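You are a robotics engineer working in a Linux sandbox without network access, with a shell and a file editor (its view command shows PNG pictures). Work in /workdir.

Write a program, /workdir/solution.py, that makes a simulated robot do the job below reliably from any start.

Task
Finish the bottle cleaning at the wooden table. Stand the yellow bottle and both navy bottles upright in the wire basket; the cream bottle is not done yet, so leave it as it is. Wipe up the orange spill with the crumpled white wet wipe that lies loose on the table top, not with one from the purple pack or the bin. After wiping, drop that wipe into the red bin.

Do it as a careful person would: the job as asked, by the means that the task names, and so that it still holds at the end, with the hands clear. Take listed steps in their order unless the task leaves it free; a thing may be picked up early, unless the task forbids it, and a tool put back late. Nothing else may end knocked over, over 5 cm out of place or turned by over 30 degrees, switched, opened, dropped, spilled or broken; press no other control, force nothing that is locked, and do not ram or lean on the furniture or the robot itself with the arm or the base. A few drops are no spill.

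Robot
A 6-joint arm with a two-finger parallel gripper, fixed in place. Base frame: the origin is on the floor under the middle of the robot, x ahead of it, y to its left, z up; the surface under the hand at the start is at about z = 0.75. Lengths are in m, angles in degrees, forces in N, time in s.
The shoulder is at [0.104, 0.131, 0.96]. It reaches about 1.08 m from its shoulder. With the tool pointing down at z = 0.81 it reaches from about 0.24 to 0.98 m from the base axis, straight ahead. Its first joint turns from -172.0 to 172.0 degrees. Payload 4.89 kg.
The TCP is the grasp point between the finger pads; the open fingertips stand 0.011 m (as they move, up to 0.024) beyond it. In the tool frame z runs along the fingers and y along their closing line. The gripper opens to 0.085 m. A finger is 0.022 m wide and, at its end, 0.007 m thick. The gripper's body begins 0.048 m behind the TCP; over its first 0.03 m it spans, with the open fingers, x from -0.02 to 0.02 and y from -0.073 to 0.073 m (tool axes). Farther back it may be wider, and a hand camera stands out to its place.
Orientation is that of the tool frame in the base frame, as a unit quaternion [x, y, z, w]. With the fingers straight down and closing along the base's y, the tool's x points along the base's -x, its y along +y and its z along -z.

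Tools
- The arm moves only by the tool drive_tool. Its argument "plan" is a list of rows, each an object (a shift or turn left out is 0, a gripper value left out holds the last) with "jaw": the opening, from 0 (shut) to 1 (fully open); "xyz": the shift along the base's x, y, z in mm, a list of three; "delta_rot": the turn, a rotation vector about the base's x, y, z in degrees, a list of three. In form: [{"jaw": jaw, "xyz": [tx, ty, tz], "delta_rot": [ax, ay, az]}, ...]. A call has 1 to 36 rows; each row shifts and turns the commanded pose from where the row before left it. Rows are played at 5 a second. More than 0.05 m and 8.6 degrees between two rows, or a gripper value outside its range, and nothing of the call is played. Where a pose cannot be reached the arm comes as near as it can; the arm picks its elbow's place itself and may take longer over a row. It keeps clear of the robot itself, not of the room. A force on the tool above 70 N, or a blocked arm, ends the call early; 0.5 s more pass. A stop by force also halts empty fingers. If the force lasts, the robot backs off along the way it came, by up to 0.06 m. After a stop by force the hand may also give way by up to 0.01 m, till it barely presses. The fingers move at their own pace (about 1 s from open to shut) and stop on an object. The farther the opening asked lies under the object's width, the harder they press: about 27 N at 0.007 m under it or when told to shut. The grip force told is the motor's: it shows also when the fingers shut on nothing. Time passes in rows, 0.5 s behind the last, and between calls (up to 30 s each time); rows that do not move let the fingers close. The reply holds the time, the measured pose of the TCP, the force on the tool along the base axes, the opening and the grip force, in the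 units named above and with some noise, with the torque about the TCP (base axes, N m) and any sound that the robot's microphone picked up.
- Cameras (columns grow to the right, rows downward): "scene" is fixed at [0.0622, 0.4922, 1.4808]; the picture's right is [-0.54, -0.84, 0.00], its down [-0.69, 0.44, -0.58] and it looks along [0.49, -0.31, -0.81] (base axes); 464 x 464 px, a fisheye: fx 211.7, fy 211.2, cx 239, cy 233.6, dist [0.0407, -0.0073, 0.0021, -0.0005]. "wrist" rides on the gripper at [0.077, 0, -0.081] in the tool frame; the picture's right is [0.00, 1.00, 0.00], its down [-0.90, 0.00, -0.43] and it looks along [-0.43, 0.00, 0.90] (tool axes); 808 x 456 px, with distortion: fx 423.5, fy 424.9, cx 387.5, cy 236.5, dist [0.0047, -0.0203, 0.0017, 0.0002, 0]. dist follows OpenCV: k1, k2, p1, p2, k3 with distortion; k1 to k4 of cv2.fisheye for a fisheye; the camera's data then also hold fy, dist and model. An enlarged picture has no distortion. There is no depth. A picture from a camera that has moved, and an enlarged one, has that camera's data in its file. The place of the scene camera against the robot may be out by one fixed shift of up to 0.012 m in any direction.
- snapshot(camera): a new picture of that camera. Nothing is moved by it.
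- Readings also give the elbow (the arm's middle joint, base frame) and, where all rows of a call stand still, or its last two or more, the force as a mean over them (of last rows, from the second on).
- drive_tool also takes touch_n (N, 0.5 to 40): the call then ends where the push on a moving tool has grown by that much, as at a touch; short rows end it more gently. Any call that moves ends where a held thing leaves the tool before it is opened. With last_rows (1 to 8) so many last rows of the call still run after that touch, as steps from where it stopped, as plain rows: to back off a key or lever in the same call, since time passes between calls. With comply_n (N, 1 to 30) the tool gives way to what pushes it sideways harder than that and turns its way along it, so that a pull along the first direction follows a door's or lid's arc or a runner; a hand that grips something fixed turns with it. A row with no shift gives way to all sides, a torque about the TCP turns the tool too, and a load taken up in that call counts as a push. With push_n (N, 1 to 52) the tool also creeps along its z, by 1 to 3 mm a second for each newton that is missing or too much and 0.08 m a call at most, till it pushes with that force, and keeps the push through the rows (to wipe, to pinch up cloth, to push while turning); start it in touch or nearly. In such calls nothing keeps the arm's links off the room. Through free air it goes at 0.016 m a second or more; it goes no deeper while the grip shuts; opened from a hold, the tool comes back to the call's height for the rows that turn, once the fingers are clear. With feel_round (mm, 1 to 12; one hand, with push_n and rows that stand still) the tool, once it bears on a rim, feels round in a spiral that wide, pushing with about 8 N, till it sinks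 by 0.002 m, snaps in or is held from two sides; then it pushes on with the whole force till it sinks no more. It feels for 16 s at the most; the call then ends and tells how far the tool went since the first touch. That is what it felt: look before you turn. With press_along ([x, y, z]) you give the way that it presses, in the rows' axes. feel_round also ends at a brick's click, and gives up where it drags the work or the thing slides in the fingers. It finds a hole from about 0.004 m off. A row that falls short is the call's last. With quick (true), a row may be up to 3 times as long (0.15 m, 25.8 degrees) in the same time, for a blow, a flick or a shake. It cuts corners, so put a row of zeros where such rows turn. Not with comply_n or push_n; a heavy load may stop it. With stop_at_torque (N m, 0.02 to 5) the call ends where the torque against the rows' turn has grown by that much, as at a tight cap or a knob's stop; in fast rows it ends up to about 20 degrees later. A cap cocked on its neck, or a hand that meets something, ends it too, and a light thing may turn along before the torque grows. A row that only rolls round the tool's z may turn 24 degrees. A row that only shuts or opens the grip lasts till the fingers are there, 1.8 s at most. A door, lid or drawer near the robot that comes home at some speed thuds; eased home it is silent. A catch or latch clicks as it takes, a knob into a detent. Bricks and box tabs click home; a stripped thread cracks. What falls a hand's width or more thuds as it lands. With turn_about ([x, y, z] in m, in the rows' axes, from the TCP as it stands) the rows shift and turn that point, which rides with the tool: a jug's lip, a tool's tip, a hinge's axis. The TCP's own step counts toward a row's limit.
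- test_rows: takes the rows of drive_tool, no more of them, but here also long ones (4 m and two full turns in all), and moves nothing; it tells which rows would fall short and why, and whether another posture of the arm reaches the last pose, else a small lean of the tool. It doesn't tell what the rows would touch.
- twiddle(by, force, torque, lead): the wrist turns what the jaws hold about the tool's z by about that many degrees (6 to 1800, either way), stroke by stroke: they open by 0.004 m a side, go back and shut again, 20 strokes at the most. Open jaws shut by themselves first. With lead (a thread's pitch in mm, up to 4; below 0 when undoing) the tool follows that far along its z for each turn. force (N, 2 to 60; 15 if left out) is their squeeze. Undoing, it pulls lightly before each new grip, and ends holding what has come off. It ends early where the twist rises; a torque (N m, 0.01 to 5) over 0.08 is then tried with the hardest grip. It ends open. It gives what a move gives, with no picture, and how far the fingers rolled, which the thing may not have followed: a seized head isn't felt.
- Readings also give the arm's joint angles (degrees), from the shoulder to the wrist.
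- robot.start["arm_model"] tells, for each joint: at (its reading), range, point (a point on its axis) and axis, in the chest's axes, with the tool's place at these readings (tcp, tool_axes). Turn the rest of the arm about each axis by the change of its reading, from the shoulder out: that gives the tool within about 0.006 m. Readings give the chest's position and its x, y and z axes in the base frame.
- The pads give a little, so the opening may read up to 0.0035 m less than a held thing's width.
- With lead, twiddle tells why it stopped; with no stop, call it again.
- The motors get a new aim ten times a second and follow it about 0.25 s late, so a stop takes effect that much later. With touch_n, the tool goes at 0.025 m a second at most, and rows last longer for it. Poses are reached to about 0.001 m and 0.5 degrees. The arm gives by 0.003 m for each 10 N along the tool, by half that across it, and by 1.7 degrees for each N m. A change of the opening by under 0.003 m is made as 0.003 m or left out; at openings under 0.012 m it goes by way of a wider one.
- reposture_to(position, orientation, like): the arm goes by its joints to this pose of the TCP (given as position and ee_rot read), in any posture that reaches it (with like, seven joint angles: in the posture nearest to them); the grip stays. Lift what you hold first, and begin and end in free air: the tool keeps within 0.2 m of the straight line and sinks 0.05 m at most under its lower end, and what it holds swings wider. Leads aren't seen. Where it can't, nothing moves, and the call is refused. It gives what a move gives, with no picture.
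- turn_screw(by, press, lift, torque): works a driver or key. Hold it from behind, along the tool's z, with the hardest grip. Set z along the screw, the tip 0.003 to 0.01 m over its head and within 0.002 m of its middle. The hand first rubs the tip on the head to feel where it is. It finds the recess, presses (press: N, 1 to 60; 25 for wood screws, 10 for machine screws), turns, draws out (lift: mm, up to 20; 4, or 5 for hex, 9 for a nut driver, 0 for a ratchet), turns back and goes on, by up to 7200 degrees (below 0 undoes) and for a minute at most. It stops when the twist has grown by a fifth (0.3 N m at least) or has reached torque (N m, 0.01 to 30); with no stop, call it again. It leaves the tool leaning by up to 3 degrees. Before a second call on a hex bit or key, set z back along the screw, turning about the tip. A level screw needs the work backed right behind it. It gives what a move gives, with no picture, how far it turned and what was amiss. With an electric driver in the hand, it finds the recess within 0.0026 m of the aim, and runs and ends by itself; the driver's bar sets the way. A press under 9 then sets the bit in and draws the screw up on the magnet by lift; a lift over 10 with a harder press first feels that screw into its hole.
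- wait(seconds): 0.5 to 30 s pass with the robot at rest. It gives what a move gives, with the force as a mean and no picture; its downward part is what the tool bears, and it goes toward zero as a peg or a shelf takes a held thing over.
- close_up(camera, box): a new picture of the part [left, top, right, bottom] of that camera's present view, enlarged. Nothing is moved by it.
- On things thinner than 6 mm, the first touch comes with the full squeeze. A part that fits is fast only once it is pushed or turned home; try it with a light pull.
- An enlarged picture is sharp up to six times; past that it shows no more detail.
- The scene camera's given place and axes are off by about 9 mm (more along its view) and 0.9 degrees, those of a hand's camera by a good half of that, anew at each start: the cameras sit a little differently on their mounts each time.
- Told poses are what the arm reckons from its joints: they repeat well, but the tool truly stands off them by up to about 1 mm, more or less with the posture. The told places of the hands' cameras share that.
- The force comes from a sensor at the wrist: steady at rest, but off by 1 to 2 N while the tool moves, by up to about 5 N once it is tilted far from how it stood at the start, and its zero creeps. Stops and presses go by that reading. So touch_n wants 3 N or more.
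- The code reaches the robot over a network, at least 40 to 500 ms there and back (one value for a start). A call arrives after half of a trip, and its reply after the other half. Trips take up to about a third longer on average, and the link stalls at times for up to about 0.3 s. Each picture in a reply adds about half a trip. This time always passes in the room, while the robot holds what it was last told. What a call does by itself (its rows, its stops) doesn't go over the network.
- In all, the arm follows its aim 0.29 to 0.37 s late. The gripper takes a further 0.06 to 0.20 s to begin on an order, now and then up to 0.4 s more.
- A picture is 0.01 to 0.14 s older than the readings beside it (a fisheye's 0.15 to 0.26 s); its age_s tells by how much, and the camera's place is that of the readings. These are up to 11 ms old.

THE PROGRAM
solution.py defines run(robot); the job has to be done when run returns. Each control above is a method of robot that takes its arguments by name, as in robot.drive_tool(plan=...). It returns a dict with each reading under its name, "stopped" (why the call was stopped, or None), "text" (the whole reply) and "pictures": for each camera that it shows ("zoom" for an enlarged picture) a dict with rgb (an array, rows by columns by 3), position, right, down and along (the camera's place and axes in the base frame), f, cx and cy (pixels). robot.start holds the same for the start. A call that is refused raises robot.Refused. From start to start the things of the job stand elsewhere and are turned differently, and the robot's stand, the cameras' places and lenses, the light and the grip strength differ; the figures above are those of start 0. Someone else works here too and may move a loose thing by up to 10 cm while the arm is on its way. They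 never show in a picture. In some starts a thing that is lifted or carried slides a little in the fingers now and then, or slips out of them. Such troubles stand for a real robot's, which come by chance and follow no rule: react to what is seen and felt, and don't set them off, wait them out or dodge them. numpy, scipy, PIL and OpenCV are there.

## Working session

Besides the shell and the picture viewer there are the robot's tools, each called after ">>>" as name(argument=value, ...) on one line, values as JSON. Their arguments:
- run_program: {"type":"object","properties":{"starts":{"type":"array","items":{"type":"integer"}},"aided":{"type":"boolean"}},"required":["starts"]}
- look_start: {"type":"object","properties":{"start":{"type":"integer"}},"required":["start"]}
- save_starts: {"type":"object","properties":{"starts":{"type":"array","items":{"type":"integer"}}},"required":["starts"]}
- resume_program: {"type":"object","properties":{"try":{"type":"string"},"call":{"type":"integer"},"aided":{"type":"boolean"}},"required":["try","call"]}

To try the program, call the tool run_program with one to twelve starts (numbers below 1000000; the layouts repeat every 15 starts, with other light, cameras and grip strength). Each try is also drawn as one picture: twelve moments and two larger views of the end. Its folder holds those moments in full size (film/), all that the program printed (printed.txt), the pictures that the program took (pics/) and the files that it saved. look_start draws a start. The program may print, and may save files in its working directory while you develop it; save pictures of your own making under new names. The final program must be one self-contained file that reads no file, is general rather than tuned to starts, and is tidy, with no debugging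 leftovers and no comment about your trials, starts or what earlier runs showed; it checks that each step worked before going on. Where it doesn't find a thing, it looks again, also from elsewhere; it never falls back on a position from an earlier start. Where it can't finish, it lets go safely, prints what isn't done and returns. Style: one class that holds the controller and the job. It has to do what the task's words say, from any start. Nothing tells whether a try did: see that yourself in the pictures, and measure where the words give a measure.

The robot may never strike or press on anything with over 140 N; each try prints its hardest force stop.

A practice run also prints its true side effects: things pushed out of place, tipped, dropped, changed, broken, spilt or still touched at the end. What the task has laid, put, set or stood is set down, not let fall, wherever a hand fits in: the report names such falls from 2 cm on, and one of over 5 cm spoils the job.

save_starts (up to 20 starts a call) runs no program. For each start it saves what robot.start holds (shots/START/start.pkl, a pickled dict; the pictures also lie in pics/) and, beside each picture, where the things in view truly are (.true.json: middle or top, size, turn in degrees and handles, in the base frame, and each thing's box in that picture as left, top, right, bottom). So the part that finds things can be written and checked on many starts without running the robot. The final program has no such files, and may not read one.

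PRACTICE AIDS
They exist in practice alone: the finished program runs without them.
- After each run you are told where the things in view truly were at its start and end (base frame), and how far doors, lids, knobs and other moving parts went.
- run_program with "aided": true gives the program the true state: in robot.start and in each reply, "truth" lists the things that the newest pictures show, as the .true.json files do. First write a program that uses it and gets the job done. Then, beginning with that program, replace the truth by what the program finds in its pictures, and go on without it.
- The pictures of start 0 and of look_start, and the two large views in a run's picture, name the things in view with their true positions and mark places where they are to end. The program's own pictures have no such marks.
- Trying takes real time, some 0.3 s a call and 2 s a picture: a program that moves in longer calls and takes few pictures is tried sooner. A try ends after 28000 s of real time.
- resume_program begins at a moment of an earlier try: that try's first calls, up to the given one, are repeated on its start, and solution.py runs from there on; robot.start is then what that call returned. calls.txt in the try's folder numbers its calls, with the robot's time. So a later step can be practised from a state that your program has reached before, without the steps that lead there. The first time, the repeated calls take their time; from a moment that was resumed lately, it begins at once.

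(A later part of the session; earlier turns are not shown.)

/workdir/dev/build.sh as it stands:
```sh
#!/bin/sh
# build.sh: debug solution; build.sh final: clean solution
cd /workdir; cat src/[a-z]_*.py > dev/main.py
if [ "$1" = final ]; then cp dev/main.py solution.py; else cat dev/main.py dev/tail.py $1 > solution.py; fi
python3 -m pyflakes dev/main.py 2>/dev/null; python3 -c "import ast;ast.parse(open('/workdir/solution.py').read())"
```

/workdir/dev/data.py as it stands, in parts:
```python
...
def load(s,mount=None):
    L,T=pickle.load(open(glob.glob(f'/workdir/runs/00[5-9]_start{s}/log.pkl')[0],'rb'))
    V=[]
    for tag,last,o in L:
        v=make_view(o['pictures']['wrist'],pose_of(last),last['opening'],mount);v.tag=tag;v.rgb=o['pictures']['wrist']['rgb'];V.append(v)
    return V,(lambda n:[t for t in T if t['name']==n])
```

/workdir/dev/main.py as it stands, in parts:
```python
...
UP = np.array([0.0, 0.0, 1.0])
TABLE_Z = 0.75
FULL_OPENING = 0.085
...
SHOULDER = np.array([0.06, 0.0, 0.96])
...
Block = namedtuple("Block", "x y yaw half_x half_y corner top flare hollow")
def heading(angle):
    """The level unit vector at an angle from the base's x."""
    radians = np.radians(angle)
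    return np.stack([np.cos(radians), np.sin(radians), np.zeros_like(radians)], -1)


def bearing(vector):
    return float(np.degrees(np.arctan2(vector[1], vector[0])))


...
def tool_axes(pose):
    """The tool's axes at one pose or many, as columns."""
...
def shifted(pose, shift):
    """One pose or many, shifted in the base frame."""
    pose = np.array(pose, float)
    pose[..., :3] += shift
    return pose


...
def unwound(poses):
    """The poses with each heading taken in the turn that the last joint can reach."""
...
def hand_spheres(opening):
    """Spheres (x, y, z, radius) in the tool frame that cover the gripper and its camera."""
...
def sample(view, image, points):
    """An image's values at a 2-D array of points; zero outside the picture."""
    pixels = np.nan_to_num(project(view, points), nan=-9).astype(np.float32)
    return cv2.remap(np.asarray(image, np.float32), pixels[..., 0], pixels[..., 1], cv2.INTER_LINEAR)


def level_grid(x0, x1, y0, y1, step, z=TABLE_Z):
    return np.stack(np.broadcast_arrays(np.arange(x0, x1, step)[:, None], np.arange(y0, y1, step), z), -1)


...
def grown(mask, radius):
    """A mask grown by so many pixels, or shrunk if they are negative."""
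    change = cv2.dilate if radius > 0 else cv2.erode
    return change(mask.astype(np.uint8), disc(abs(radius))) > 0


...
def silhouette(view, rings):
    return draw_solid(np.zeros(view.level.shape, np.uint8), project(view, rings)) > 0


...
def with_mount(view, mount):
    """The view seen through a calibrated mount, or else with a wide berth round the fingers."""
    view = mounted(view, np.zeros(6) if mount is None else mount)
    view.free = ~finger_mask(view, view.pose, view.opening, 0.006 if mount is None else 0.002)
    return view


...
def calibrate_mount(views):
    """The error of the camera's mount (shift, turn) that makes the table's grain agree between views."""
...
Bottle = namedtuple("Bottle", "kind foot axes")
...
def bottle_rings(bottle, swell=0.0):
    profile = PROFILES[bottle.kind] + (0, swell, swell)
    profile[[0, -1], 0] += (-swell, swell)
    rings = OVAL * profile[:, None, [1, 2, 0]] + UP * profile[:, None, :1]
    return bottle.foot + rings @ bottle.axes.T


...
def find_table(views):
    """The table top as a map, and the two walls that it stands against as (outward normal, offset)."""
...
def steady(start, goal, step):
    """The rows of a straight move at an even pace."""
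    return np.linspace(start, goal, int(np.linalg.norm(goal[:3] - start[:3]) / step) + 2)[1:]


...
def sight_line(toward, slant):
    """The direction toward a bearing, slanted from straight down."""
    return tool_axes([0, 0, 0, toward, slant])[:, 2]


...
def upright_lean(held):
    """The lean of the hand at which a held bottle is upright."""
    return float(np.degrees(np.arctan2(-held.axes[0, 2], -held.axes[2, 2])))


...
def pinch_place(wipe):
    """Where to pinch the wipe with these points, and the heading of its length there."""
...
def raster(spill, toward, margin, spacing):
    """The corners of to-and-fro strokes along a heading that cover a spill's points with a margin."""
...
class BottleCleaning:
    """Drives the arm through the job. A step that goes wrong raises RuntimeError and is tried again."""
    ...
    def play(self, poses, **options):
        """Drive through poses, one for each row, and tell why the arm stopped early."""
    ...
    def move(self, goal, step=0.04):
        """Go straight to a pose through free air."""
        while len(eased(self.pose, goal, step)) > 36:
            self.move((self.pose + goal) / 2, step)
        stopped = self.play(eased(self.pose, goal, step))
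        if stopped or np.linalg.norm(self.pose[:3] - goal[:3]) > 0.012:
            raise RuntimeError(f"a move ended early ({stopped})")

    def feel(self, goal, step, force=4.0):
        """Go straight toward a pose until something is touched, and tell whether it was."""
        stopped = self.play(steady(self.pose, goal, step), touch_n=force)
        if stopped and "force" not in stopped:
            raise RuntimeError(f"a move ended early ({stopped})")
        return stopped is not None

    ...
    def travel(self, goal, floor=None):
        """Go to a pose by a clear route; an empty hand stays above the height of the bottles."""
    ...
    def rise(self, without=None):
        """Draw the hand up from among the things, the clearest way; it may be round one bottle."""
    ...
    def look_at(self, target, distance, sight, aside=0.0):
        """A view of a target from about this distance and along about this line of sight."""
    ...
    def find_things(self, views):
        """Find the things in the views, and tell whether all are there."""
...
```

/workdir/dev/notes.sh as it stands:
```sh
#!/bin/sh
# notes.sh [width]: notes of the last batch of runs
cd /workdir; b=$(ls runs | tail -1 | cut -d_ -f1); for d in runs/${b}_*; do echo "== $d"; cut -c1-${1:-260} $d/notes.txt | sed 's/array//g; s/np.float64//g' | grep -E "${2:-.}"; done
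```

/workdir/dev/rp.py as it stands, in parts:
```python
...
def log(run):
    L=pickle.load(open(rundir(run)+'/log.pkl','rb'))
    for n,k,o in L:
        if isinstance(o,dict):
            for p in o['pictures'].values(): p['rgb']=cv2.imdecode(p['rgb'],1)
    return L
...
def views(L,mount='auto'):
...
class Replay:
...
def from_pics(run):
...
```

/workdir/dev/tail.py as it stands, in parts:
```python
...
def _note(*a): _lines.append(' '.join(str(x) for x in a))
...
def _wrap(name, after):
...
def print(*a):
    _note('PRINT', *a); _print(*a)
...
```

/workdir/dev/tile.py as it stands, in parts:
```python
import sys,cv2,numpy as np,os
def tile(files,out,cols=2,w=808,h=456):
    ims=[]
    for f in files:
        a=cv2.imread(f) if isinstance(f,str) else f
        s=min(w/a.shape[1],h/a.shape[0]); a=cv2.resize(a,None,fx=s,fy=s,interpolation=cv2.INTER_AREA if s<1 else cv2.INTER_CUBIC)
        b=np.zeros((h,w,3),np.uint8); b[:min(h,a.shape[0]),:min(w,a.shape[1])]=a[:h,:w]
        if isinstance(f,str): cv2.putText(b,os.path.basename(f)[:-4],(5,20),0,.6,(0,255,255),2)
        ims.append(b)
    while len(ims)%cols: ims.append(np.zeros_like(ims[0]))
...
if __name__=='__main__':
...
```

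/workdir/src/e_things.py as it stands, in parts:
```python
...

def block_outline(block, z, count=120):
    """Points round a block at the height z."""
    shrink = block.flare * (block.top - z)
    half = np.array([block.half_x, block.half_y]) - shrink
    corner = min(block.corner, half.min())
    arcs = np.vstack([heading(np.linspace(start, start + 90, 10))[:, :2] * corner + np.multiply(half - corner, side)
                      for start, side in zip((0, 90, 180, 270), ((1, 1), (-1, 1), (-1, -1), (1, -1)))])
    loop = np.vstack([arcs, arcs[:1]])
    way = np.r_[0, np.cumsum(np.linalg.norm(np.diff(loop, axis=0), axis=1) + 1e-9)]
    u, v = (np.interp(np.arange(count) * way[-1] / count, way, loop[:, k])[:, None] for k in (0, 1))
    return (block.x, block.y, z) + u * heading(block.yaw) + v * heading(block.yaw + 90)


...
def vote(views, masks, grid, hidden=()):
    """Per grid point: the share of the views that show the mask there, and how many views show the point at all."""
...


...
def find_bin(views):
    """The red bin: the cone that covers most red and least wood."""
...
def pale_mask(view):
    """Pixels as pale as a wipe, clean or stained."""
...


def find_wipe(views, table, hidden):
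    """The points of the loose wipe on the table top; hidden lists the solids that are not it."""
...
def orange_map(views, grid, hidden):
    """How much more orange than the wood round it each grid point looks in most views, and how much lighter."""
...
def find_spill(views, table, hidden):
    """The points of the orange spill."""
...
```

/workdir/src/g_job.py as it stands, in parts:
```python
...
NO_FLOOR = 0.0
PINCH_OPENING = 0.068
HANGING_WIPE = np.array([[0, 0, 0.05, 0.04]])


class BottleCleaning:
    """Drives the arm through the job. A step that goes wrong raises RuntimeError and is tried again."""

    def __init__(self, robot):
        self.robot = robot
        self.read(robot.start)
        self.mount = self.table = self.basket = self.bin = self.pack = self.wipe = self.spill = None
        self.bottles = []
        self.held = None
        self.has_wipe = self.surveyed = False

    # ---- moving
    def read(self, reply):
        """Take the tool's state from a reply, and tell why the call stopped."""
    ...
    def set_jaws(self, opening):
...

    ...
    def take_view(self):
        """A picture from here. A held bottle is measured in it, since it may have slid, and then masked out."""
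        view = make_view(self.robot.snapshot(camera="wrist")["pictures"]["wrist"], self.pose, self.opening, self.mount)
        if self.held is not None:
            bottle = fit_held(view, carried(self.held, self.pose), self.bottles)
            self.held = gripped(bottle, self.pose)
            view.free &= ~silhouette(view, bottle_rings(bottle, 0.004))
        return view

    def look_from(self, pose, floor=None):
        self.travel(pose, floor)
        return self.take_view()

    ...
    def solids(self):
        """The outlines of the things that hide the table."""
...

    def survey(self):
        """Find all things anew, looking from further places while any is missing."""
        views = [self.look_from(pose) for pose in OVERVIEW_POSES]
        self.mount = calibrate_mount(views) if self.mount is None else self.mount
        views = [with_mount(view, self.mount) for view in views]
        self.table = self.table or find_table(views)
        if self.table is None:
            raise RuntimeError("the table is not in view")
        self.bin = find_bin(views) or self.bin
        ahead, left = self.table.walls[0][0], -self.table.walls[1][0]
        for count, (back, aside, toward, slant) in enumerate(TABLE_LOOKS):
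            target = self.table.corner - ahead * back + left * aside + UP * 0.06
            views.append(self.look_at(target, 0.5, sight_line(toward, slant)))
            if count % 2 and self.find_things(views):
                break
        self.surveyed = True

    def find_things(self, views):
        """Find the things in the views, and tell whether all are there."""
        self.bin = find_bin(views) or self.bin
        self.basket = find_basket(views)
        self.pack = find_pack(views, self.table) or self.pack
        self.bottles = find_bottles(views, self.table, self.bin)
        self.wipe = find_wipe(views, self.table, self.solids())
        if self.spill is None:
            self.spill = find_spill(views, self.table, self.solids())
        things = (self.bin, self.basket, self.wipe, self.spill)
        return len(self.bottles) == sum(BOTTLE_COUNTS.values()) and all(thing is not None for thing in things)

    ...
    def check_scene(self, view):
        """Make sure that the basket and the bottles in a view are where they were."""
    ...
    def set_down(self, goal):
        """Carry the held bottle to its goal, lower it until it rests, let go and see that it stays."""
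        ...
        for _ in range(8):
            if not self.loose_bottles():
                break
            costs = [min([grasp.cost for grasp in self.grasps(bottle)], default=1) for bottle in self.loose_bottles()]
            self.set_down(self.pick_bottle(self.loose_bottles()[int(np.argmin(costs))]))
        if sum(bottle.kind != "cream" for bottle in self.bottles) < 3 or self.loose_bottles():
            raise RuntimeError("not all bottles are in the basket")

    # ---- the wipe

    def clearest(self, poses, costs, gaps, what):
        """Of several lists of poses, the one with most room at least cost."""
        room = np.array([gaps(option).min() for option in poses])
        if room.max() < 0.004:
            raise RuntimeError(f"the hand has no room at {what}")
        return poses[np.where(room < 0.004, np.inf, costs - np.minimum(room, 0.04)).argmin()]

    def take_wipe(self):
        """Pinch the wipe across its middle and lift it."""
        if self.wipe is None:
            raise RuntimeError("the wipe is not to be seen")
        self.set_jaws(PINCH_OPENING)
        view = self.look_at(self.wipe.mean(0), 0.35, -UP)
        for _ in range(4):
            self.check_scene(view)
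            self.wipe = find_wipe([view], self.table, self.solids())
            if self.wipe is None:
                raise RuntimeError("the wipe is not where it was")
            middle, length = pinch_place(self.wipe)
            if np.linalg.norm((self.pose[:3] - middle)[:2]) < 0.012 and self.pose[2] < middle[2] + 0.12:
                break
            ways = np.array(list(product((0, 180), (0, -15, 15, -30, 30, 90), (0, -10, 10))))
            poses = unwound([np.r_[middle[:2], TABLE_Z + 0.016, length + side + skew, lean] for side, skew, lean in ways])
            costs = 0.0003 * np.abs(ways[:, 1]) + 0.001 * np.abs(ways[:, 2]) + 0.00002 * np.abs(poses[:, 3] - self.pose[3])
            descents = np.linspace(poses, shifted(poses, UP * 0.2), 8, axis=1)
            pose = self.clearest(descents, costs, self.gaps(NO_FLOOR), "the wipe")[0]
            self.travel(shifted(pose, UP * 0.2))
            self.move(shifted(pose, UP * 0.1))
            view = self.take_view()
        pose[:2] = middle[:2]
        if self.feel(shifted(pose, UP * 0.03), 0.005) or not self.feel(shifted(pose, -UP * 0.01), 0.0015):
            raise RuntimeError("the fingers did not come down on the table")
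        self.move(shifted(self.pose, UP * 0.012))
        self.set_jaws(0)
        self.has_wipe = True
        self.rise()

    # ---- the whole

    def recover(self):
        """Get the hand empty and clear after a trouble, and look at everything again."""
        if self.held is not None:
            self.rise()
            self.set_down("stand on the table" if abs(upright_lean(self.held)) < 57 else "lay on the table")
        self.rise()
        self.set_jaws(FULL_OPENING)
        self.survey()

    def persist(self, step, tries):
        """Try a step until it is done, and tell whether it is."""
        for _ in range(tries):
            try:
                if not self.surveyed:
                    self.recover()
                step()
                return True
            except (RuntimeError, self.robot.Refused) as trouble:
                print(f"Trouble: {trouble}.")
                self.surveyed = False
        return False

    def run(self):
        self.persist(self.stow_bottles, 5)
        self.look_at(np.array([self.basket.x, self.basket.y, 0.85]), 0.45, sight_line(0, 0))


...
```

>>> run_program(starts=[30], aided=true)

```text
start 30: the program ran to its end; ended at 57 s after 29 calls; force stops 0; side effects: wipe is still touched; wipe was laid on the spill, not wiped over it; picture: runs/011_start30/film.png
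truly, at the start (base frame, m): yellow bottle middle [1.016, 0.233, 0.827], turned 52.0 degrees; basket top [0.388, -0.102, 0.755], turned -95.0 degrees; navy bottle middle [0.925, -0.002, 0.834], turned -139.0 degrees; navy bottle middle [0.992, -0.188, 0.834], turned -61.0 degrees; wet wipe middle [0.679, -0.036, 0.759], its own corners [[0.69, -0.017, 0.756], [0.725, 0.005, 0.753], [0.63, -0.083, 0.772], [0.638, -0.095, 0.75]], 27% lying open; red bin middle [0.399, 0.3, 0.871], turned 169.0 degrees
truly, at the end (base frame, m): yellow bottle middle [1.016, 0.233, 0.827], turned 52.0 degrees; basket top [0.388, -0.102, 0.755], turned -95.0 degrees; navy bottle middle [0.925, -0.002, 0.834], turned -139.0 degrees; navy bottle middle [0.992, -0.188, 0.834], turned -61.0 degrees; wet wipe middle [0.767, -0.006, 1.064], its own corners [[0.785, 0.004, 1.038], [0.823, 0.025, 1.05], [0.713, -0.038, 1.096], [0.736, -0.07, 1.062]], 22% lying open; red bin middle [0.399, 0.3, 0.871], turned 169.0 degrees; navy bottle lid middle [0.925, -0.002, 0.922], turned to -0.0 degrees (shut 0.0, open 150.0); cream bottle lid middle [0.845, 0.152, 0.882], turned to -0.0 degrees (shut 0.0, open 150.0); cream bottle middle [0.845, 0.152, 0.813], turned -87.0 degrees; fresh wet wipe middle [0.732, -0.283, 0.775], its own corners [[0.662, -0.333, 0.766], [0.662, -0.333, 0.767], [0.817, -0.301, 0.776], [0.817, -0.301, 0.776]], 54% lying open; wet wipes pack middle [0.726, -0.279, 0.768]; dried wipe wad middle [0.419, 0.242, 0.951], turned -69.0 degrees
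truly, parts that move: navy bottle lid turns from 0 (shut) to 150 (open) degrees: -0 at the start, -0 to -0 on the way, -0 at the end; cream bottle lid turns from 0 (shut) to 150 (open) degrees: -0 at the start, -0 to -0 on the way, -0 at the end; navy bottle lid turns from 0 (shut) to 150 (open) degrees: -0 at the start, -0 to -0 on the way, -0 at the end; navy bottle lid turns from 0 (shut) to 150 (open) degrees: -0 at the start, -0 to -0 on the way, -0 at the end; yellow bottle lid turns from 0 (shut) to 150 (open) degrees: -0 at the start, -0 to -0 on the way, -0 at the end
Traceback (most recent call last):
  File "solution.py", line 1332, in run
    _plain_run(rec)
    ~~~~~~~~~~^^^^^
  File "solution.py", line 1353, in _plain_run
    _pickle.dump(vars(j).copy() | {'robot': None}, open('/workdir/dev/state.pkl', 'wb'))
    ~~~~~~~~~~~~^^^^^^^^^^^^^^^^^^^^^^^^^^^^^^^^^^^^^^^^^^^^^^^^^^^^^^^^^^^^^^^^^^^^^^^^
_pickle.PicklingError: Can't pickle <class '<run_path>.Block'>: import of module '<run_path>' failed
```

```bash
cd /workdir; dev/notes.sh 200; python3 dev/rp.py 30 14 -99; tail -3 $(ls -d runs/* | tail -1)/calls.txt; ls -la dev/state.pkl
```

```text
== runs/011_start30
[12 19s] find_things (True, 6, ['navy [ 0.926 -0.003  0.836] yaw43 tilt0', 'navy [ 0.995 -0.191  0.836] yaw-55 tilt0', 'yellow [1.014 0.232 0.829] yaw50 tilt0', 'cream [0.84  0.15  0.817] yaw-99 tilt0
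call 23 t 46.7 row 23: the force on the tool changed b None [0.6851, -0.032, 0.7672] [-0.3, 0.1, 0.5]
opening 0.0029 [ 0.685 -0.032  1.049 51.592  0.103] 27
Traceback (most recent call last):
  File "solution.py", line 1332, in run
    _plain_run(rec)
    ~~~~~~~~~~^^^^^
  File "solution.py", line 1353, in _plain_run
    _pickle.dump(vars(j).copy() | {'robot': None}, open('/workdir/dev/state.pkl', 'wb'))
    ~~~~~~~~~~~~^^^^^^^^^^^^^^^^^^^^^^^^^^^^^^^^^^^^^^^^^^^^^^^^^^^^^^^^^^^^^^^^^^^^^^^^
_pickle.PicklingError: Can't pickle <class '<run_path>.Block'>: import of module '<run_path>' failed
[14, 17, 21, 27, 29]
27 54.7 s snapshot
28 56.8 s drive_tool
29 56.9 s snapshot
-rw-r--r-- 1 agent agent 4950885 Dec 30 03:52 dev/state.pkl
```

View /workdir/dev/a.png

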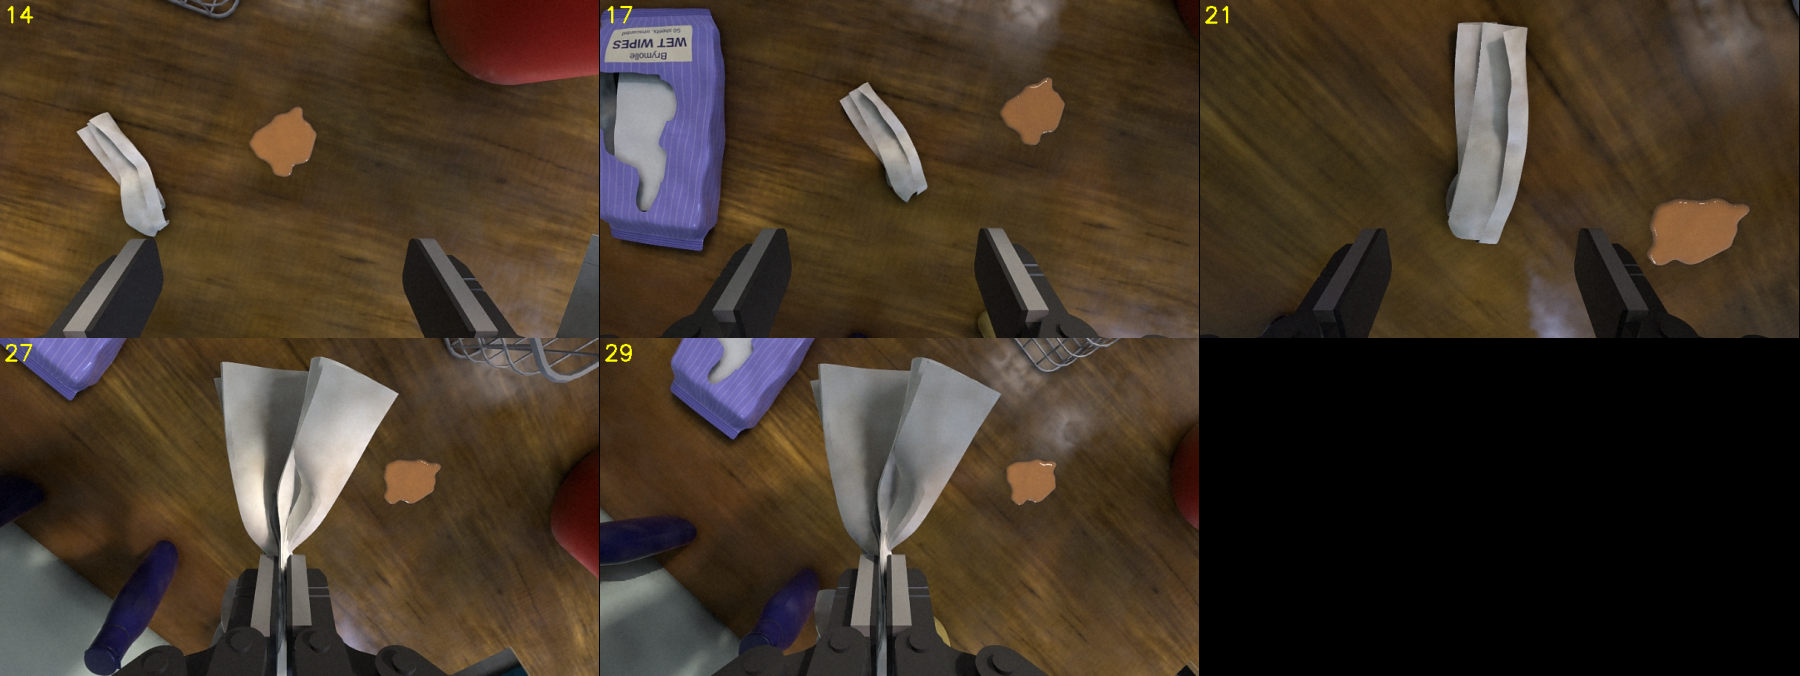

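```bash
cd /workdir; cat > dev/mkstate.py <<'E'
from rp import *
L=log(sys.argv[1]);V0=views(L,None);m=calibrate_mount(list(V0.values())[:4]);V=list(views(L,m).values())[:6]
j=BottleCleaning(Replay(L));j.mount=m;j.table=find_table(V[:4]);j.find_things(V)
pickle.dump(dict(mount=m,table=j.table,spill=j.spill,wipe=j.wipe,blocks=[tuple(b) for b in (j.basket,j.bin,j.pack)],bottles=[tuple(b) for b in j.bottles]),open('/workdir/dev/state.pkl','wb'))
E
python3 dev/mkstate.py 011_start30; cat >> dev/tail.py <<'E'
def _resumed(robot):
    robot.start = robot.wait(seconds=.5); j = BottleCleaning(robot); s = _pickle.load(open('/workdir/dev/state.pkl', 'rb'))
    j.basket, j.bin, j.pack = (Block(*b) for b in s.pop('blocks')); j.bottles = [Bottle(*b) for b in s.pop('bottles')]
    vars(j).update(s); j.surveyed = True
    return j
E
cat > /tmp/exp.py <<'E'
def _plain_run(robot):
    j = _resumed(robot); j.has_wipe = True
    c = j.spill.mean(0); psi = 0
    for toward in (psi + 90, psi, psi + 90):
        t0 = _time.time()
        corners = raster(j.spill, toward, .008, .012)
        p = np.r_[corners[0][:2], TABLE_Z + .027, psi, 0]
        j.travel(shifted(p, UP * .28)); j.move(shifted(p, UP * .04))
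        j.feel(shifted(p, -UP * .01), .0015); z = j.pose[2]
        P = np.array([np.r_[k[:2], z, psi, 0] for k in corners])
        rows = np.vstack([steady(a, b, .01) for a, b in zip(P, P[1:])])
        _note('touch', z, len(rows), j.play(rows, push_n=6), j.pose, j.opening, robot.log[-1][2]['force'])
        j.rise(); j.look_at(c, .3, -UP, .45); _note('real', _time.time() - t0)
E
sh dev/build.sh /tmp/exp.py
```

```text
(no output)
```

>>> resume_program(try="011_start30", call=29, aided=true)

```text
start 30: the program ran to its end; ended at 171 s after 28 calls; force stops 0; side effects: wipe is still touched; picture: runs/012_start30/film.png
truly, at the start (base frame, m): yellow bottle middle [1.016, 0.233, 0.827], turned 52.0 degrees; basket top [0.388, -0.102, 0.755], turned -95.0 degrees; navy bottle middle [0.925, -0.002, 0.834], turned -139.0 degrees; navy bottle middle [0.992, -0.188, 0.834], turned -61.0 degrees; wet wipe middle [0.679, -0.036, 0.759], its own corners [[0.69, -0.017, 0.756], [0.725, 0.005, 0.753], [0.63, -0.083, 0.772], [0.638, -0.095, 0.75]], 27% lying open; red bin middle [0.399, 0.3, 0.871], turned 169.0 degrees
truly, at the end (base frame, m): yellow bottle middle [1.016, 0.233, 0.827], turned 52.0 degrees; basket top [0.388, -0.102, 0.755], turned -95.0 degrees; navy bottle middle [0.925, -0.002, 0.834], turned -139.0 degrees; navy bottle middle [0.992, -0.188, 0.834], turned -61.0 degrees; wet wipe middle [0.643, -0.091, 1.061], its own corners [[0.653, -0.084, 1.047], [0.686, -0.117, 1.051], [0.613, -0.094, 1.066], [0.62, -0.096, 1.05]], 10% lying open; red bin middle [0.399, 0.3, 0.871], turned 169.0 degrees; cream bottle lid middle [0.845, 0.152, 0.882], turned to -0.0 degrees (shut 0.0, open 150.0); fresh wet wipe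 middle [0.732, -0.283, 0.775], its own corners [[0.662, -0.333, 0.766], [0.662, -0.333, 0.767], [0.817, -0.301, 0.776], [0.817, -0.301, 0.776]], 54% lying open; wet wipes pack middle [0.726, -0.279, 0.768]; wire basket middle [0.388, -0.102, 0.825], turned -95.0 degrees; wipe pile middle [0.735, -0.281, 0.762], turned -80.0 degrees; cream bottle middle [0.845, 0.152, 0.813], turned -87.0 degrees; dried wipe wad middle [0.419, 0.242, 0.951], turned -69.0 degrees; dried wipe wad middle [0.412, 0.242, 0.908], turned -147.0 degrees; stained wipe middle [0.389, 0.26, 0.981], its own corners [[0.373, 0.269, 0.976], [0.324, 0.297, 0.98], [0.439, 0.205, 0.992], [0.454, 0.239, 0.96]], 30% lying open
truly, parts that move: cream bottle lid turns from 0 (shut) to 150 (open) degrees: -0 at the start, -0 to -0 on the way, -0 at the end; navy bottle lid turns from 0 (shut) to 150 (open) degrees: -0 at the start, -0 to -0 on the way, -0 at the end
```

```bash
cd /workdir; dev/notes.sh 200; python3 dev/rp.py $(ls runs | tail -1)
```

```text
== runs/012_start30
call 4 t 69.7 row 30: the force on the tool changed b None [0.6445, 0.1309, 0.7777] [0.3, -0.5, 1.7]
touch 0.7777 86 None [ 0.552  0.099  0.776 -0.    -0.115] 0.0029 [0.0, 2.9, 7.1]
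real 222.68096113204956
call 13 t 107.3 row 30: the force on the tool changed b None [0.6292, 0.0667, 0.7767] [0.5, -0.6, 1.3]
touch 0.7767 80 None [ 0.624  0.148  0.776 -0.115 -0.   ] 0.0029 [-2.0, 0.9, 4.9]
real 219.07806396484375
call 22 t 144.3 row 30: the force on the tool changed b None [0.6445, 0.1308, 0.776] [0.3, -0.4, 1.5]
touch 0.776 86 None [ 0.553  0.098  0.776 -0.    -0.115] 0.0029 [-0.3, 2.2, 7.3]
real 300.12884736061096
[10, 19, 28]
```

View /workdir/dev/a.png

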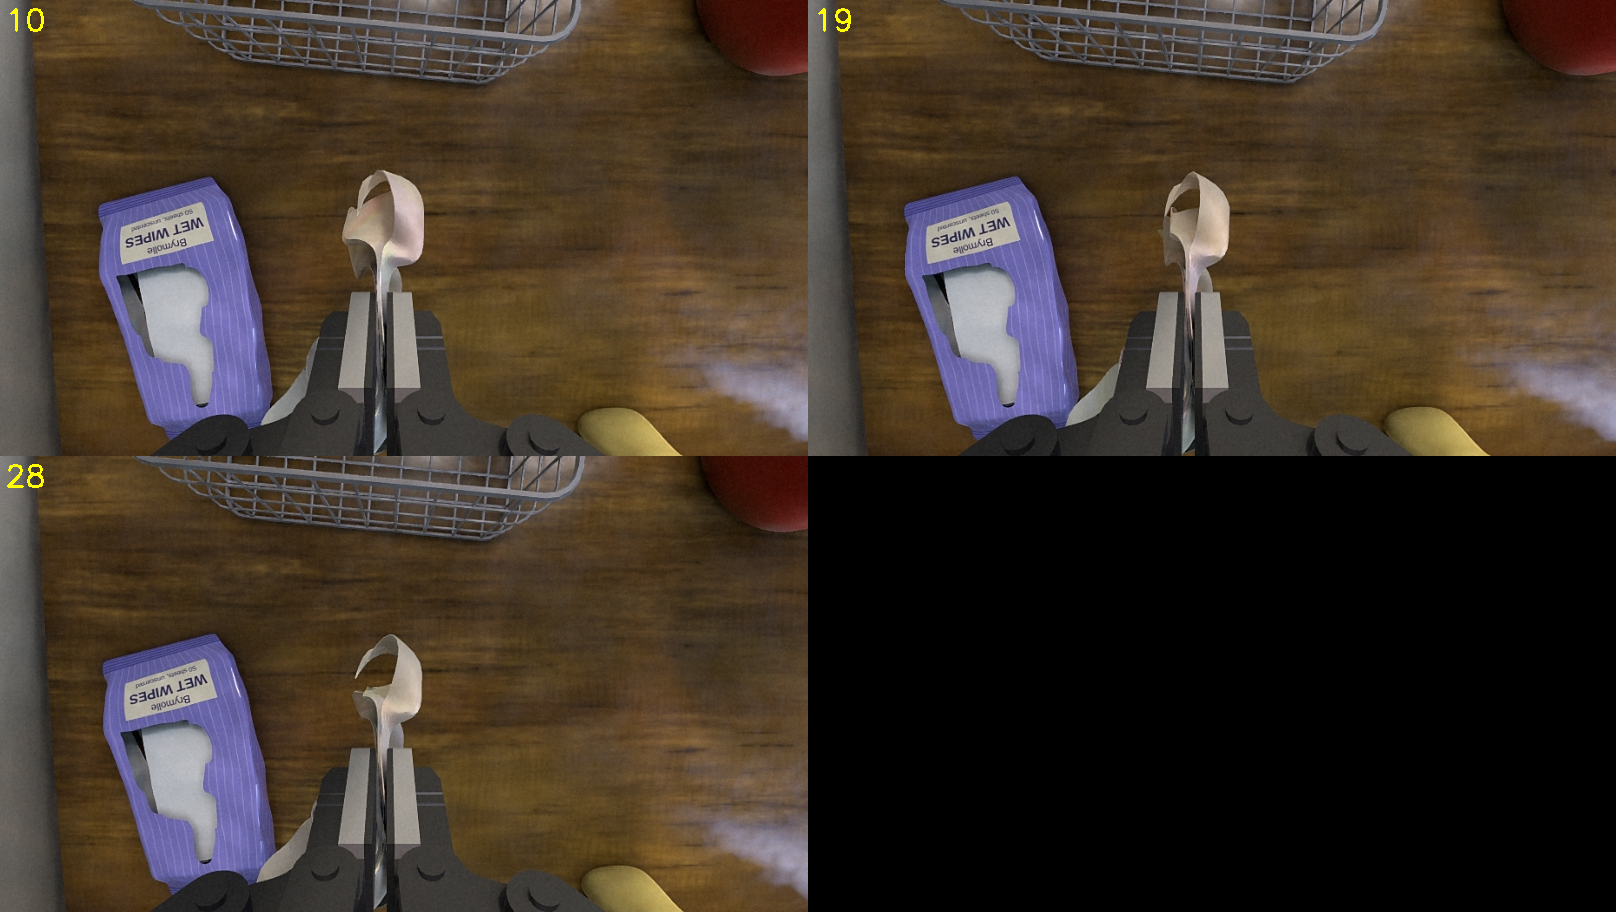

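```bash
cd /workdir; cat > dev/t_res.py <<'E'
from rp import *
s=pickle.load(open('/workdir/dev/state.pkl','rb'));c=s['spill'].mean(0)
g=level_grid(c[0]-.08,c[0]+.08,c[1]-.08,c[1]+.08,.0005)
V=[views(log('011_start30'),s['mount'])[29]]+list(views(log(sys.argv[1]),s['mount']).values())
O=[np.stack([sample(v,v.rgb[...,k],g) for k in (2,1,0)],-1) for v in V]
ims=[np.clip(o*1.8,0,255).astype(np.uint8) for o in O]
lg=[np.log(cv2.GaussianBlur(o,(0,0),2)+6) for o in O]
ims+=[np.clip(128+500*(l-lg[-1]-np.median(l-lg[-1],axis=(0,1))),0,255).astype(np.uint8) for l in lg]
tile(ims,'/workdir/dev/a.png',len(O),400,400)
E
python3 dev/t_res.py 012_start30
```

```text
(no output)
```

View /workdir/dev/a.png

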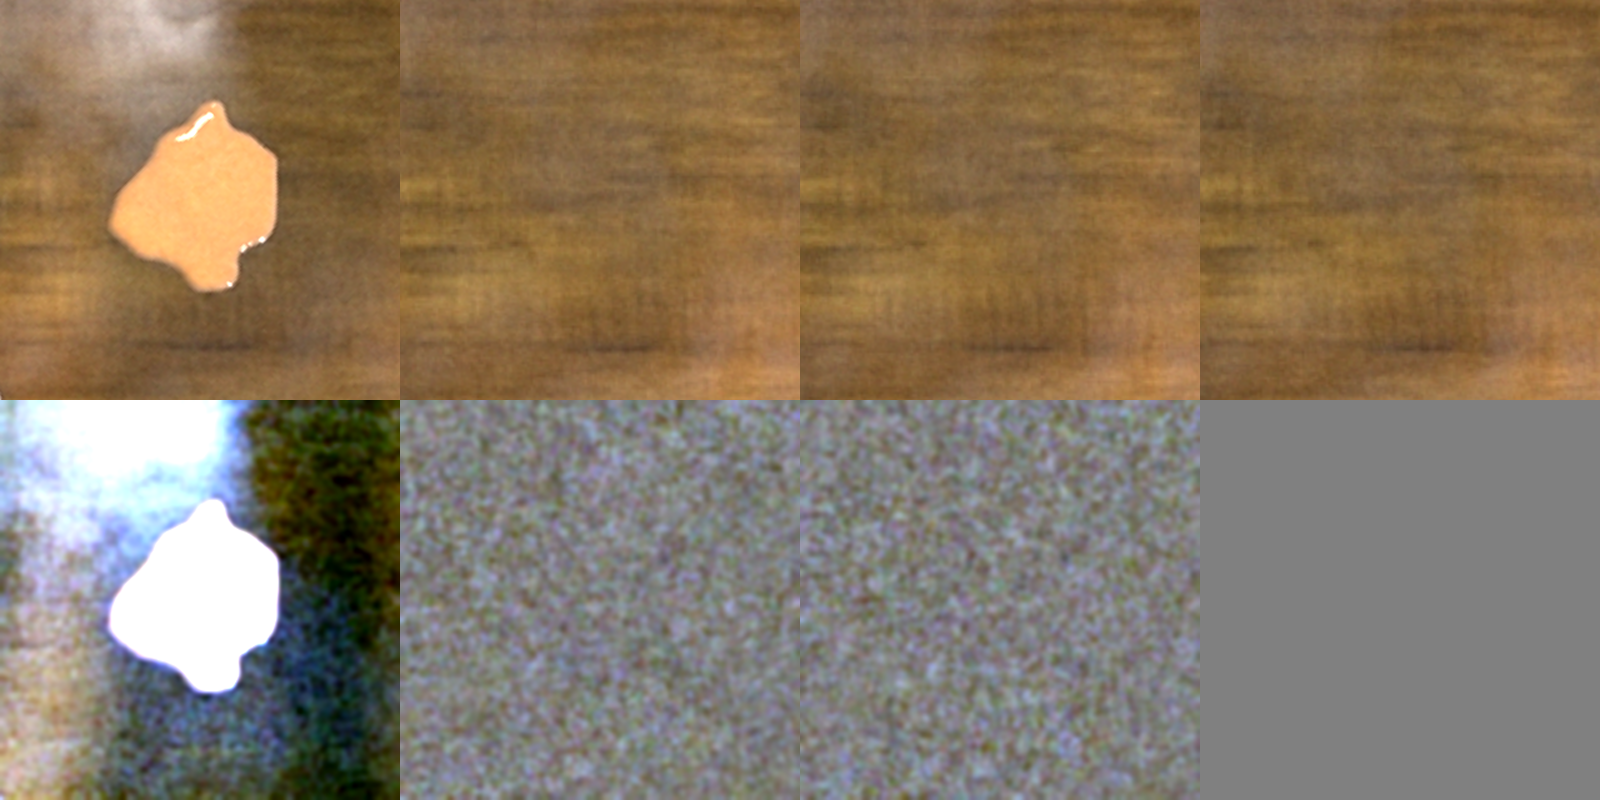

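```bash
cd /workdir; python3 - <<'E'
import sys; sys.path.insert(0,'/workdir/dev')
from rp import *
V=from_pics('003_start0');print([v.call for v in V])
c=np.array([.6,.11]);g=level_grid(c[0]-.08,c[0]+.08,c[1]-.08,c[1]+.08,.0005)
V=[v for v in V if sample(v,v.colours['wood'],g).mean()>.5][-5:]
ims=[np.clip(np.stack([sample(v,v.rgb[...,k],g) for k in (2,1,0)],-1)*1.6,0,255).astype(np.uint8) for v in V]
for v in V:
    t=cv2.GaussianBlur(sample(v,v.red+.42*v.blue,g),(0,0),3);ims.append(np.repeat(np.clip(128+1500*(t-np.median(t)),0,255).astype(np.uint8)[...,None],3,-1))
tile(ims,'/workdir/dev/a.png',len(V),320,320)
E
```

```text
[2, 4, 8, 13, 16, 19, 23, 27, 30, 36, 40, 46]
```

View /workdir/dev/a.png

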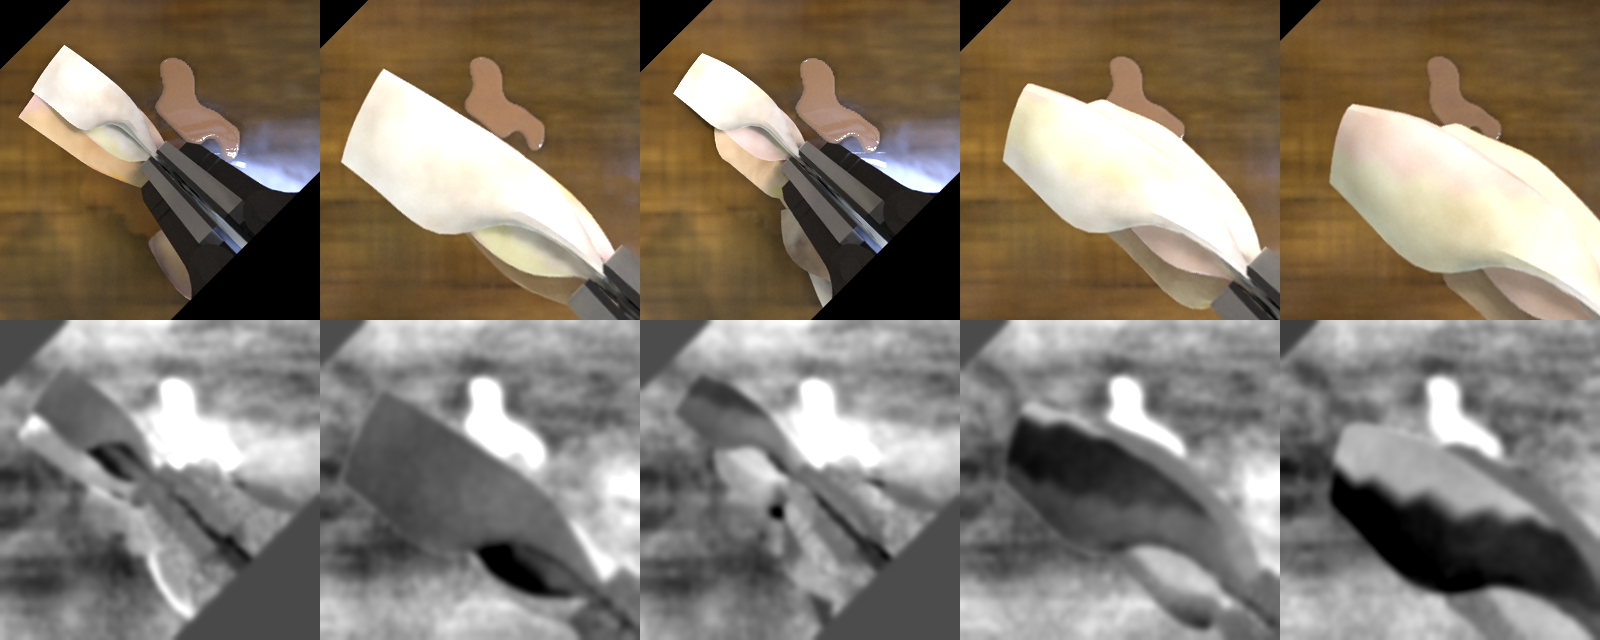

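```bash
cd /workdir; python3 - <<'E'
p='/workdir/src/g_job.py';s=open(p).read()
i=s.index("    # ---- the wipe")
s=s[:i]+'''    # ---- the wipe

    def clearest(self, paths, costs, hand, place):
        """Of several paths of the hand, the one that has most room at least cost."""
        gaps = self.gaps(NO_FLOOR, hand)
        room = np.array([gaps(path).min() for path in paths])
        if room.max() < 0.004:
            raise RuntimeError(f"the hand has no room at {place}")
        return paths[np.where(room < 0.004, np.inf, costs - np.minimum(room, 0.05)).argmin()]

    def touch_table(self, pose):
        """Lower the fingers to a pose where they should meet the table."""
        if self.feel(shifted(pose, UP * 0.025), 0.005) or not self.feel(shifted(pose, -UP * 0.01), 0.0015):
            raise RuntimeError("the fingers did not meet the table where they should")

    def check_wipe(self, view):
        """Make sure that nothing in a view has moved, the wipe included."""
        self.check_scene(view)
        share, seen = vote([view], [grown(pale_mask(view), 3)], self.wipe[None], self.solids())
        if share.sum() < 0.65 * seen.sum():
            raise RuntimeError("the wipe is not where it was")

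    def check_pinch(self):
        self.has_wipe = self.opening > 0.0007
        if not self.has_wipe:
            raise RuntimeError("the wipe is not between the fingers")

    def take_wipe(self):
        """Pinch the wipe across its middle and lift it."""
        if self.wipe is None:
            raise RuntimeError("the wipe is nowhere on the table")
        self.set_jaws(PINCH_OPENING)
        views = [self.look_at(self.wipe.mean(0), 0.35, -UP)]
        self.check_wipe(views[0])
        middle, length = pinch_place(self.wipe)
        side, skew, lean = np.array(list(product((0, 180), (0, -15, 15, -30, 30, 90), (0, -10, 10)))).T
        poses = unwound([np.r_[middle[:2], TABLE_Z + 0.016, way] for way in zip(length + side + skew, lean)])
        costs = 0.0003 * np.abs(skew) + 0.002 * np.abs(lean) + 0.00002 * np.abs(poses[:, 3] - self.pose[3])
        descents = np.linspace(poses, shifted(poses, UP * 0.2), 8, axis=1)
        pose = self.clearest(descents, costs, hand_spheres(PINCH_OPENING), "the wipe")[0]
        self.travel(shifted(pose, UP * 0.2))
        self.move(shifted(pose, UP * 0.11))
        views.append(self.take_view())
        self.check_wipe(views[1])
        wipe = find_wipe(views, self.table, self.solids())
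        if wipe is not None and np.linalg.norm(pinch_place(wipe)[0] - middle) < 0.02:
            pose[:2] = pinch_place(wipe)[0][:2]
        self.move(shifted(pose, UP * 0.07))
        self.touch_table(pose)
        self.move(shifted(self.pose, UP * 0.012))
        self.set_jaws(0)
        self.move(shifted(self.pose, UP * 0.09), 0.02)
        self.check_pinch()

    def scrub(self, spill):
        """Press the wipe on the table and take it to and fro over the points of a spill."""
        turn, lean = np.array(list(product(range(-180, 180, 15), (0, -10, 10, -20, 20)))).T
        paths = []
        for way in zip(turn, lean):
            corners = raster(spill, way[0] + 90, 0.009, 0.011) - tool_axes([0, 0, 0, *way])[:, 2] * 0.027
            poses = unwound([np.r_[corner[:2], TABLE_Z + 0.027, way] for corner in corners])
            poses[:, 3] = poses[0, 3]
            paths.append(np.vstack([shifted(poses[:1], UP * 0.09), poses]))
        costs = 0.003 * np.abs(lean) + 0.00005 * np.abs([path[0, 3] - self.pose[3] for path in paths])
        hover, *corners = self.clearest(paths, costs, hand_spheres(0), "the spill")
        self.travel(hover, TABLE_Z)
        self.check_pinch()
        self.touch_table(corners[0])
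        rows = np.vstack([steady(a, b, 0.01) for a, b in zip(corners, corners[1:])])
        rows[:, 2] = self.pose[2]
        stopped = self.play(rows, push_n=6, press_along=[0, 0, -1])
        if stopped:
            raise RuntimeError(f"a stroke ended early ({stopped})")
        self.rise()
        self.check_pinch()

    def wipe_spill(self):
        """Wipe over the spill, and again over whatever is left of it."""
        if self.spill is None or self.bin is None:
            raise RuntimeError("the spill or the bin is not to be seen")
        if self.bin_before is None:
            self.bin_before = self.look_at(top_of(self.bin), 0.35, -UP)
        left = self.spill
        for _ in range(4):
            if not self.has_wipe:
                self.take_wipe()
            self.scrub(left)
            views = [self.look_at(self.spill.mean(0), 0.32, sight_line(toward, 12), 0.55) for toward in (-90, 90)]
            left = find_residue(views, self.spill, self.solids())
            if left is None:
                return
        raise RuntimeError("some of the spill stays on the table")

    def drop_wipe(self):
        """Let the wipe go low over the deepest hollow in the bin."""
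        view = self.look_at(top_of(self.bin), 0.35, -UP, 0.55)
        waste_bin = find_bin([view])
        if waste_bin is None or np.linalg.norm(top_of(waste_bin) - top_of(self.bin)) > 0.025:
            raise RuntimeError("the bin is not where it was")
        middle, length = find_hollow(view, waste_bin)
        poses = unwound([np.r_[middle[:2], self.bin.top + 0.03, length + side, 0] for side in (0, 180)])
        pose = min(poses, key=lambda pose: abs(pose[3] - bearing(middle - SHOULDER)))
        self.travel(shifted(pose, UP * 0.09))
        self.check_pinch()
        self.feel(pose, 0.005, 3.0)
        self.set_jaws(0.05)
        self.has_wipe = False
        self.move(shifted(pose, UP * 0.12), 0.02)
        self.set_jaws(FULL_OPENING)
        self.wipe = None

    def bin_wipe(self):
        """Bring the wipe into the bin, and see that it lies there."""
        if not self.has_wipe and self.wipe is not None:
            self.take_wipe()
            self.rise()
        if self.has_wipe:
            self.drop_wipe()
        if changed_area(self.bin_before, self.look_from(self.bin_before.pose), self.bin) < 0.0008:
            raise RuntimeError("the wipe does not show in the bin")

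    # ---- the whole

    def recover(self):
        """Set down a bottle that is still held, get clear of the things, and look at everything again."""
        if self.held is not None:
            self.rise()
            self.set_down("stand on the table" if abs(upright_lean(self.held)) < 57 else "lay on the table")
        if not self.has_wipe and self.opening < 0.01:
            self.set_jaws(0.03)
        self.rise()
        if not self.has_wipe:
            self.set_jaws(FULL_OPENING)
        self.survey()

    def persist(self, step, tries):
        """Try a step until it is done, and tell whether it is."""
        for _ in range(tries):
            try:
                if not self.surveyed:
                    self.recover()
                step()
                return True
            except (RuntimeError, self.robot.Refused) as trouble:
                print(f"Trouble: {trouble}.")
                self.surveyed = False
        return False

    def run(self):
        self.persist(self.stow_bottles, 6)
        self.persist(self.wipe_spill, 5)
        self.persist(self.bin_wipe, 4)
        self.look_at(top_of(self.basket), 0.45, sight_line(0, 0))


def run(robot):
    BottleCleaning(robot).run()
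'''
s=s.replace("HANGING_WIPE = np.array([[0, 0, 0.05, 0.04]])","HANGING_WIPE = np.array([[-0.035, 0, 0.03, 0.025], [0, 0, 0.05, 0.025], [0.035, 0, 0.03, 0.025]])")
s=s.replace("        self.held = None\n        self.has_wipe","        self.held = self.bin_before = None\n        self.has_wipe")
s=s.replace('''            view.free &= ~silhouette(view, bottle_rings(bottle, 0.004))
''','''            view.free &= ~silhouette(view, bottle_rings(bottle, 0.004))
        if self.has_wipe:
            view.free &= ~silhouette(view, self.pose[:3] + WIPE_BOUNDS @ self.axes.T)
''')
s=s.replace("\n\n\nclass Bottle","\nWIPE_BOUNDS = np.array([[(x, y, z) for x in (-0.08, 0.08) for y in (-0.028, 0.028)] for z in (0.0, 0.1)])\n\n\nclass Bottle")
s=s.replace('''        views = [with_mount(view, self.mount) for view in views]
''','''        views = [with_mount(view, self.mount) for view in views] if self.table is None else views
''')
s=s.replace('''        self.mount = calibrate_mount(views) if self.mount is None else self.mount
        views = [with_mount(view, self.mount) for view in views] if self.table is None else views
        self.table = self.table or find_table(views)
''','''        if self.table is None:
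            self.mount = calibrate_mount(views)
            views = [with_mount(view, self.mount) for view in views]
            self.table = find_table(views)
''')
s=s.replace('''        self.wipe = find_wipe(views, self.table, self.solids())
        if self.spill is None:
            self.spill = find_spill(views, self.table, self.solids())
        things = (self.bin, self.basket, self.wipe, self.spill)
''','''        if not self.has_wipe:
            self.wipe = find_wipe(views, self.table, self.solids())
        if self.spill is None:
            self.spill = find_spill(views, self.table, self.solids())
        things = (self.bin, self.basket, self.wipe, self.spill)
''')
open(p,'w').write(s)

p='/workdir/src/e_things.py';s=open(p).read()
s=s.replace('''def block_outline(''','''def top_of(block):
    return np.array([block.x, block.y, block.top])


def block_outline(''')
s=s.rstrip()+'''


def find_residue(views, spill, hidden):
    """The points round a wiped spill that are still orange, or that no view shows; None if there are none to speak of."""
    x, y, _ = spill.mean(0)
    grid = level_grid(x - 0.12, x + 0.12, y - 0.12, y + 0.12, 0.003)
    tint, light = orange_map(views, grid, hidden)
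    apart = np.linalg.norm(grid[:, :, None] - spill, axis=-1).min(-1)
    _, seen = vote(views, [view.free for view in views], grid, hidden)
    mask = grown(grown((tint > 0.055) & (light > 0.08), -1), 1) & (apart < 0.03) | (seen < 0.5) & (apart < 0.003)
    return grid[mask] if mask.sum() > 6 else None


def find_hollow(view, waste_bin):
    """The middle and the heading of the darkest strip near the middle of the bin: a hollow among the old wipes."""
    strip = level_grid(-0.06, 0.061, -0.012, 0.0121, 0.004, 0.0)

    def brightness(way):
        aside, turn = way
        points = top_of(waste_bin) + strip[..., :1] * heading(turn) + (strip[..., 1:2] + aside) * heading(turn + 90)
        return sample(view, np.where(view.free, np.exp(view.level), 150), points).mean() * (1 + 8 * abs(aside))

    aside, turn = min(product(np.arange(-0.02, 0.021, 0.005), range(0, 180, 10)), key=brightness)
    return top_of(waste_bin) + aside * heading(turn + 90), turn


def changed_area(before, after, waste_bin):
    """The area within the bin's rim whose brightness differs between two views from the same place."""
    grid = level_grid(-0.1, 0.1, -0.1, 0.1, 0.002, 0.0)
    inside = np.linalg.norm(grid, axis=-1) < 0.1
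    old, new = (cv2.GaussianBlur(sample(view, view.level, grid + top_of(waste_bin)), (0, 0), 1.5) for view in (before, after))
    change = new - old - np.median((new - old)[inside])
    return (inside & (np.abs(change) > 0.25)).sum() * 0.002 ** 2


'''
open(p,'w').write(s)
p='/workdir/dev/tail.py';s=open(p).read()
s+='''
def _fwrap(name, fmt):
    f = globals()[name]
    def g(*a, **k):
        r = f(*a, **k); _note(name, fmt(r)); return r
    globals()[name] = g
_fwrap('find_residue', lambda r: None if r is None else (len(r), r.mean(0)))
_fwrap('find_hollow', str)
_fwrap('changed_area', lambda r: round(r * 1e4, 1))
_wrap('take_wipe', lambda s, a, r: (s.pose, s.opening))
_wrap('scrub', lambda s, a, r: (s.pose, s.opening))
_wrap('bin_wipe', lambda s, a, r: [(t['centre'], t['top_z']) for t in s.robot.log[-1][2].get('truth', []) if t['name'] == 'wet wipe'])
'''
open(p,'w').write(s)
E
sh dev/build.sh
```

```text
(no output)
```

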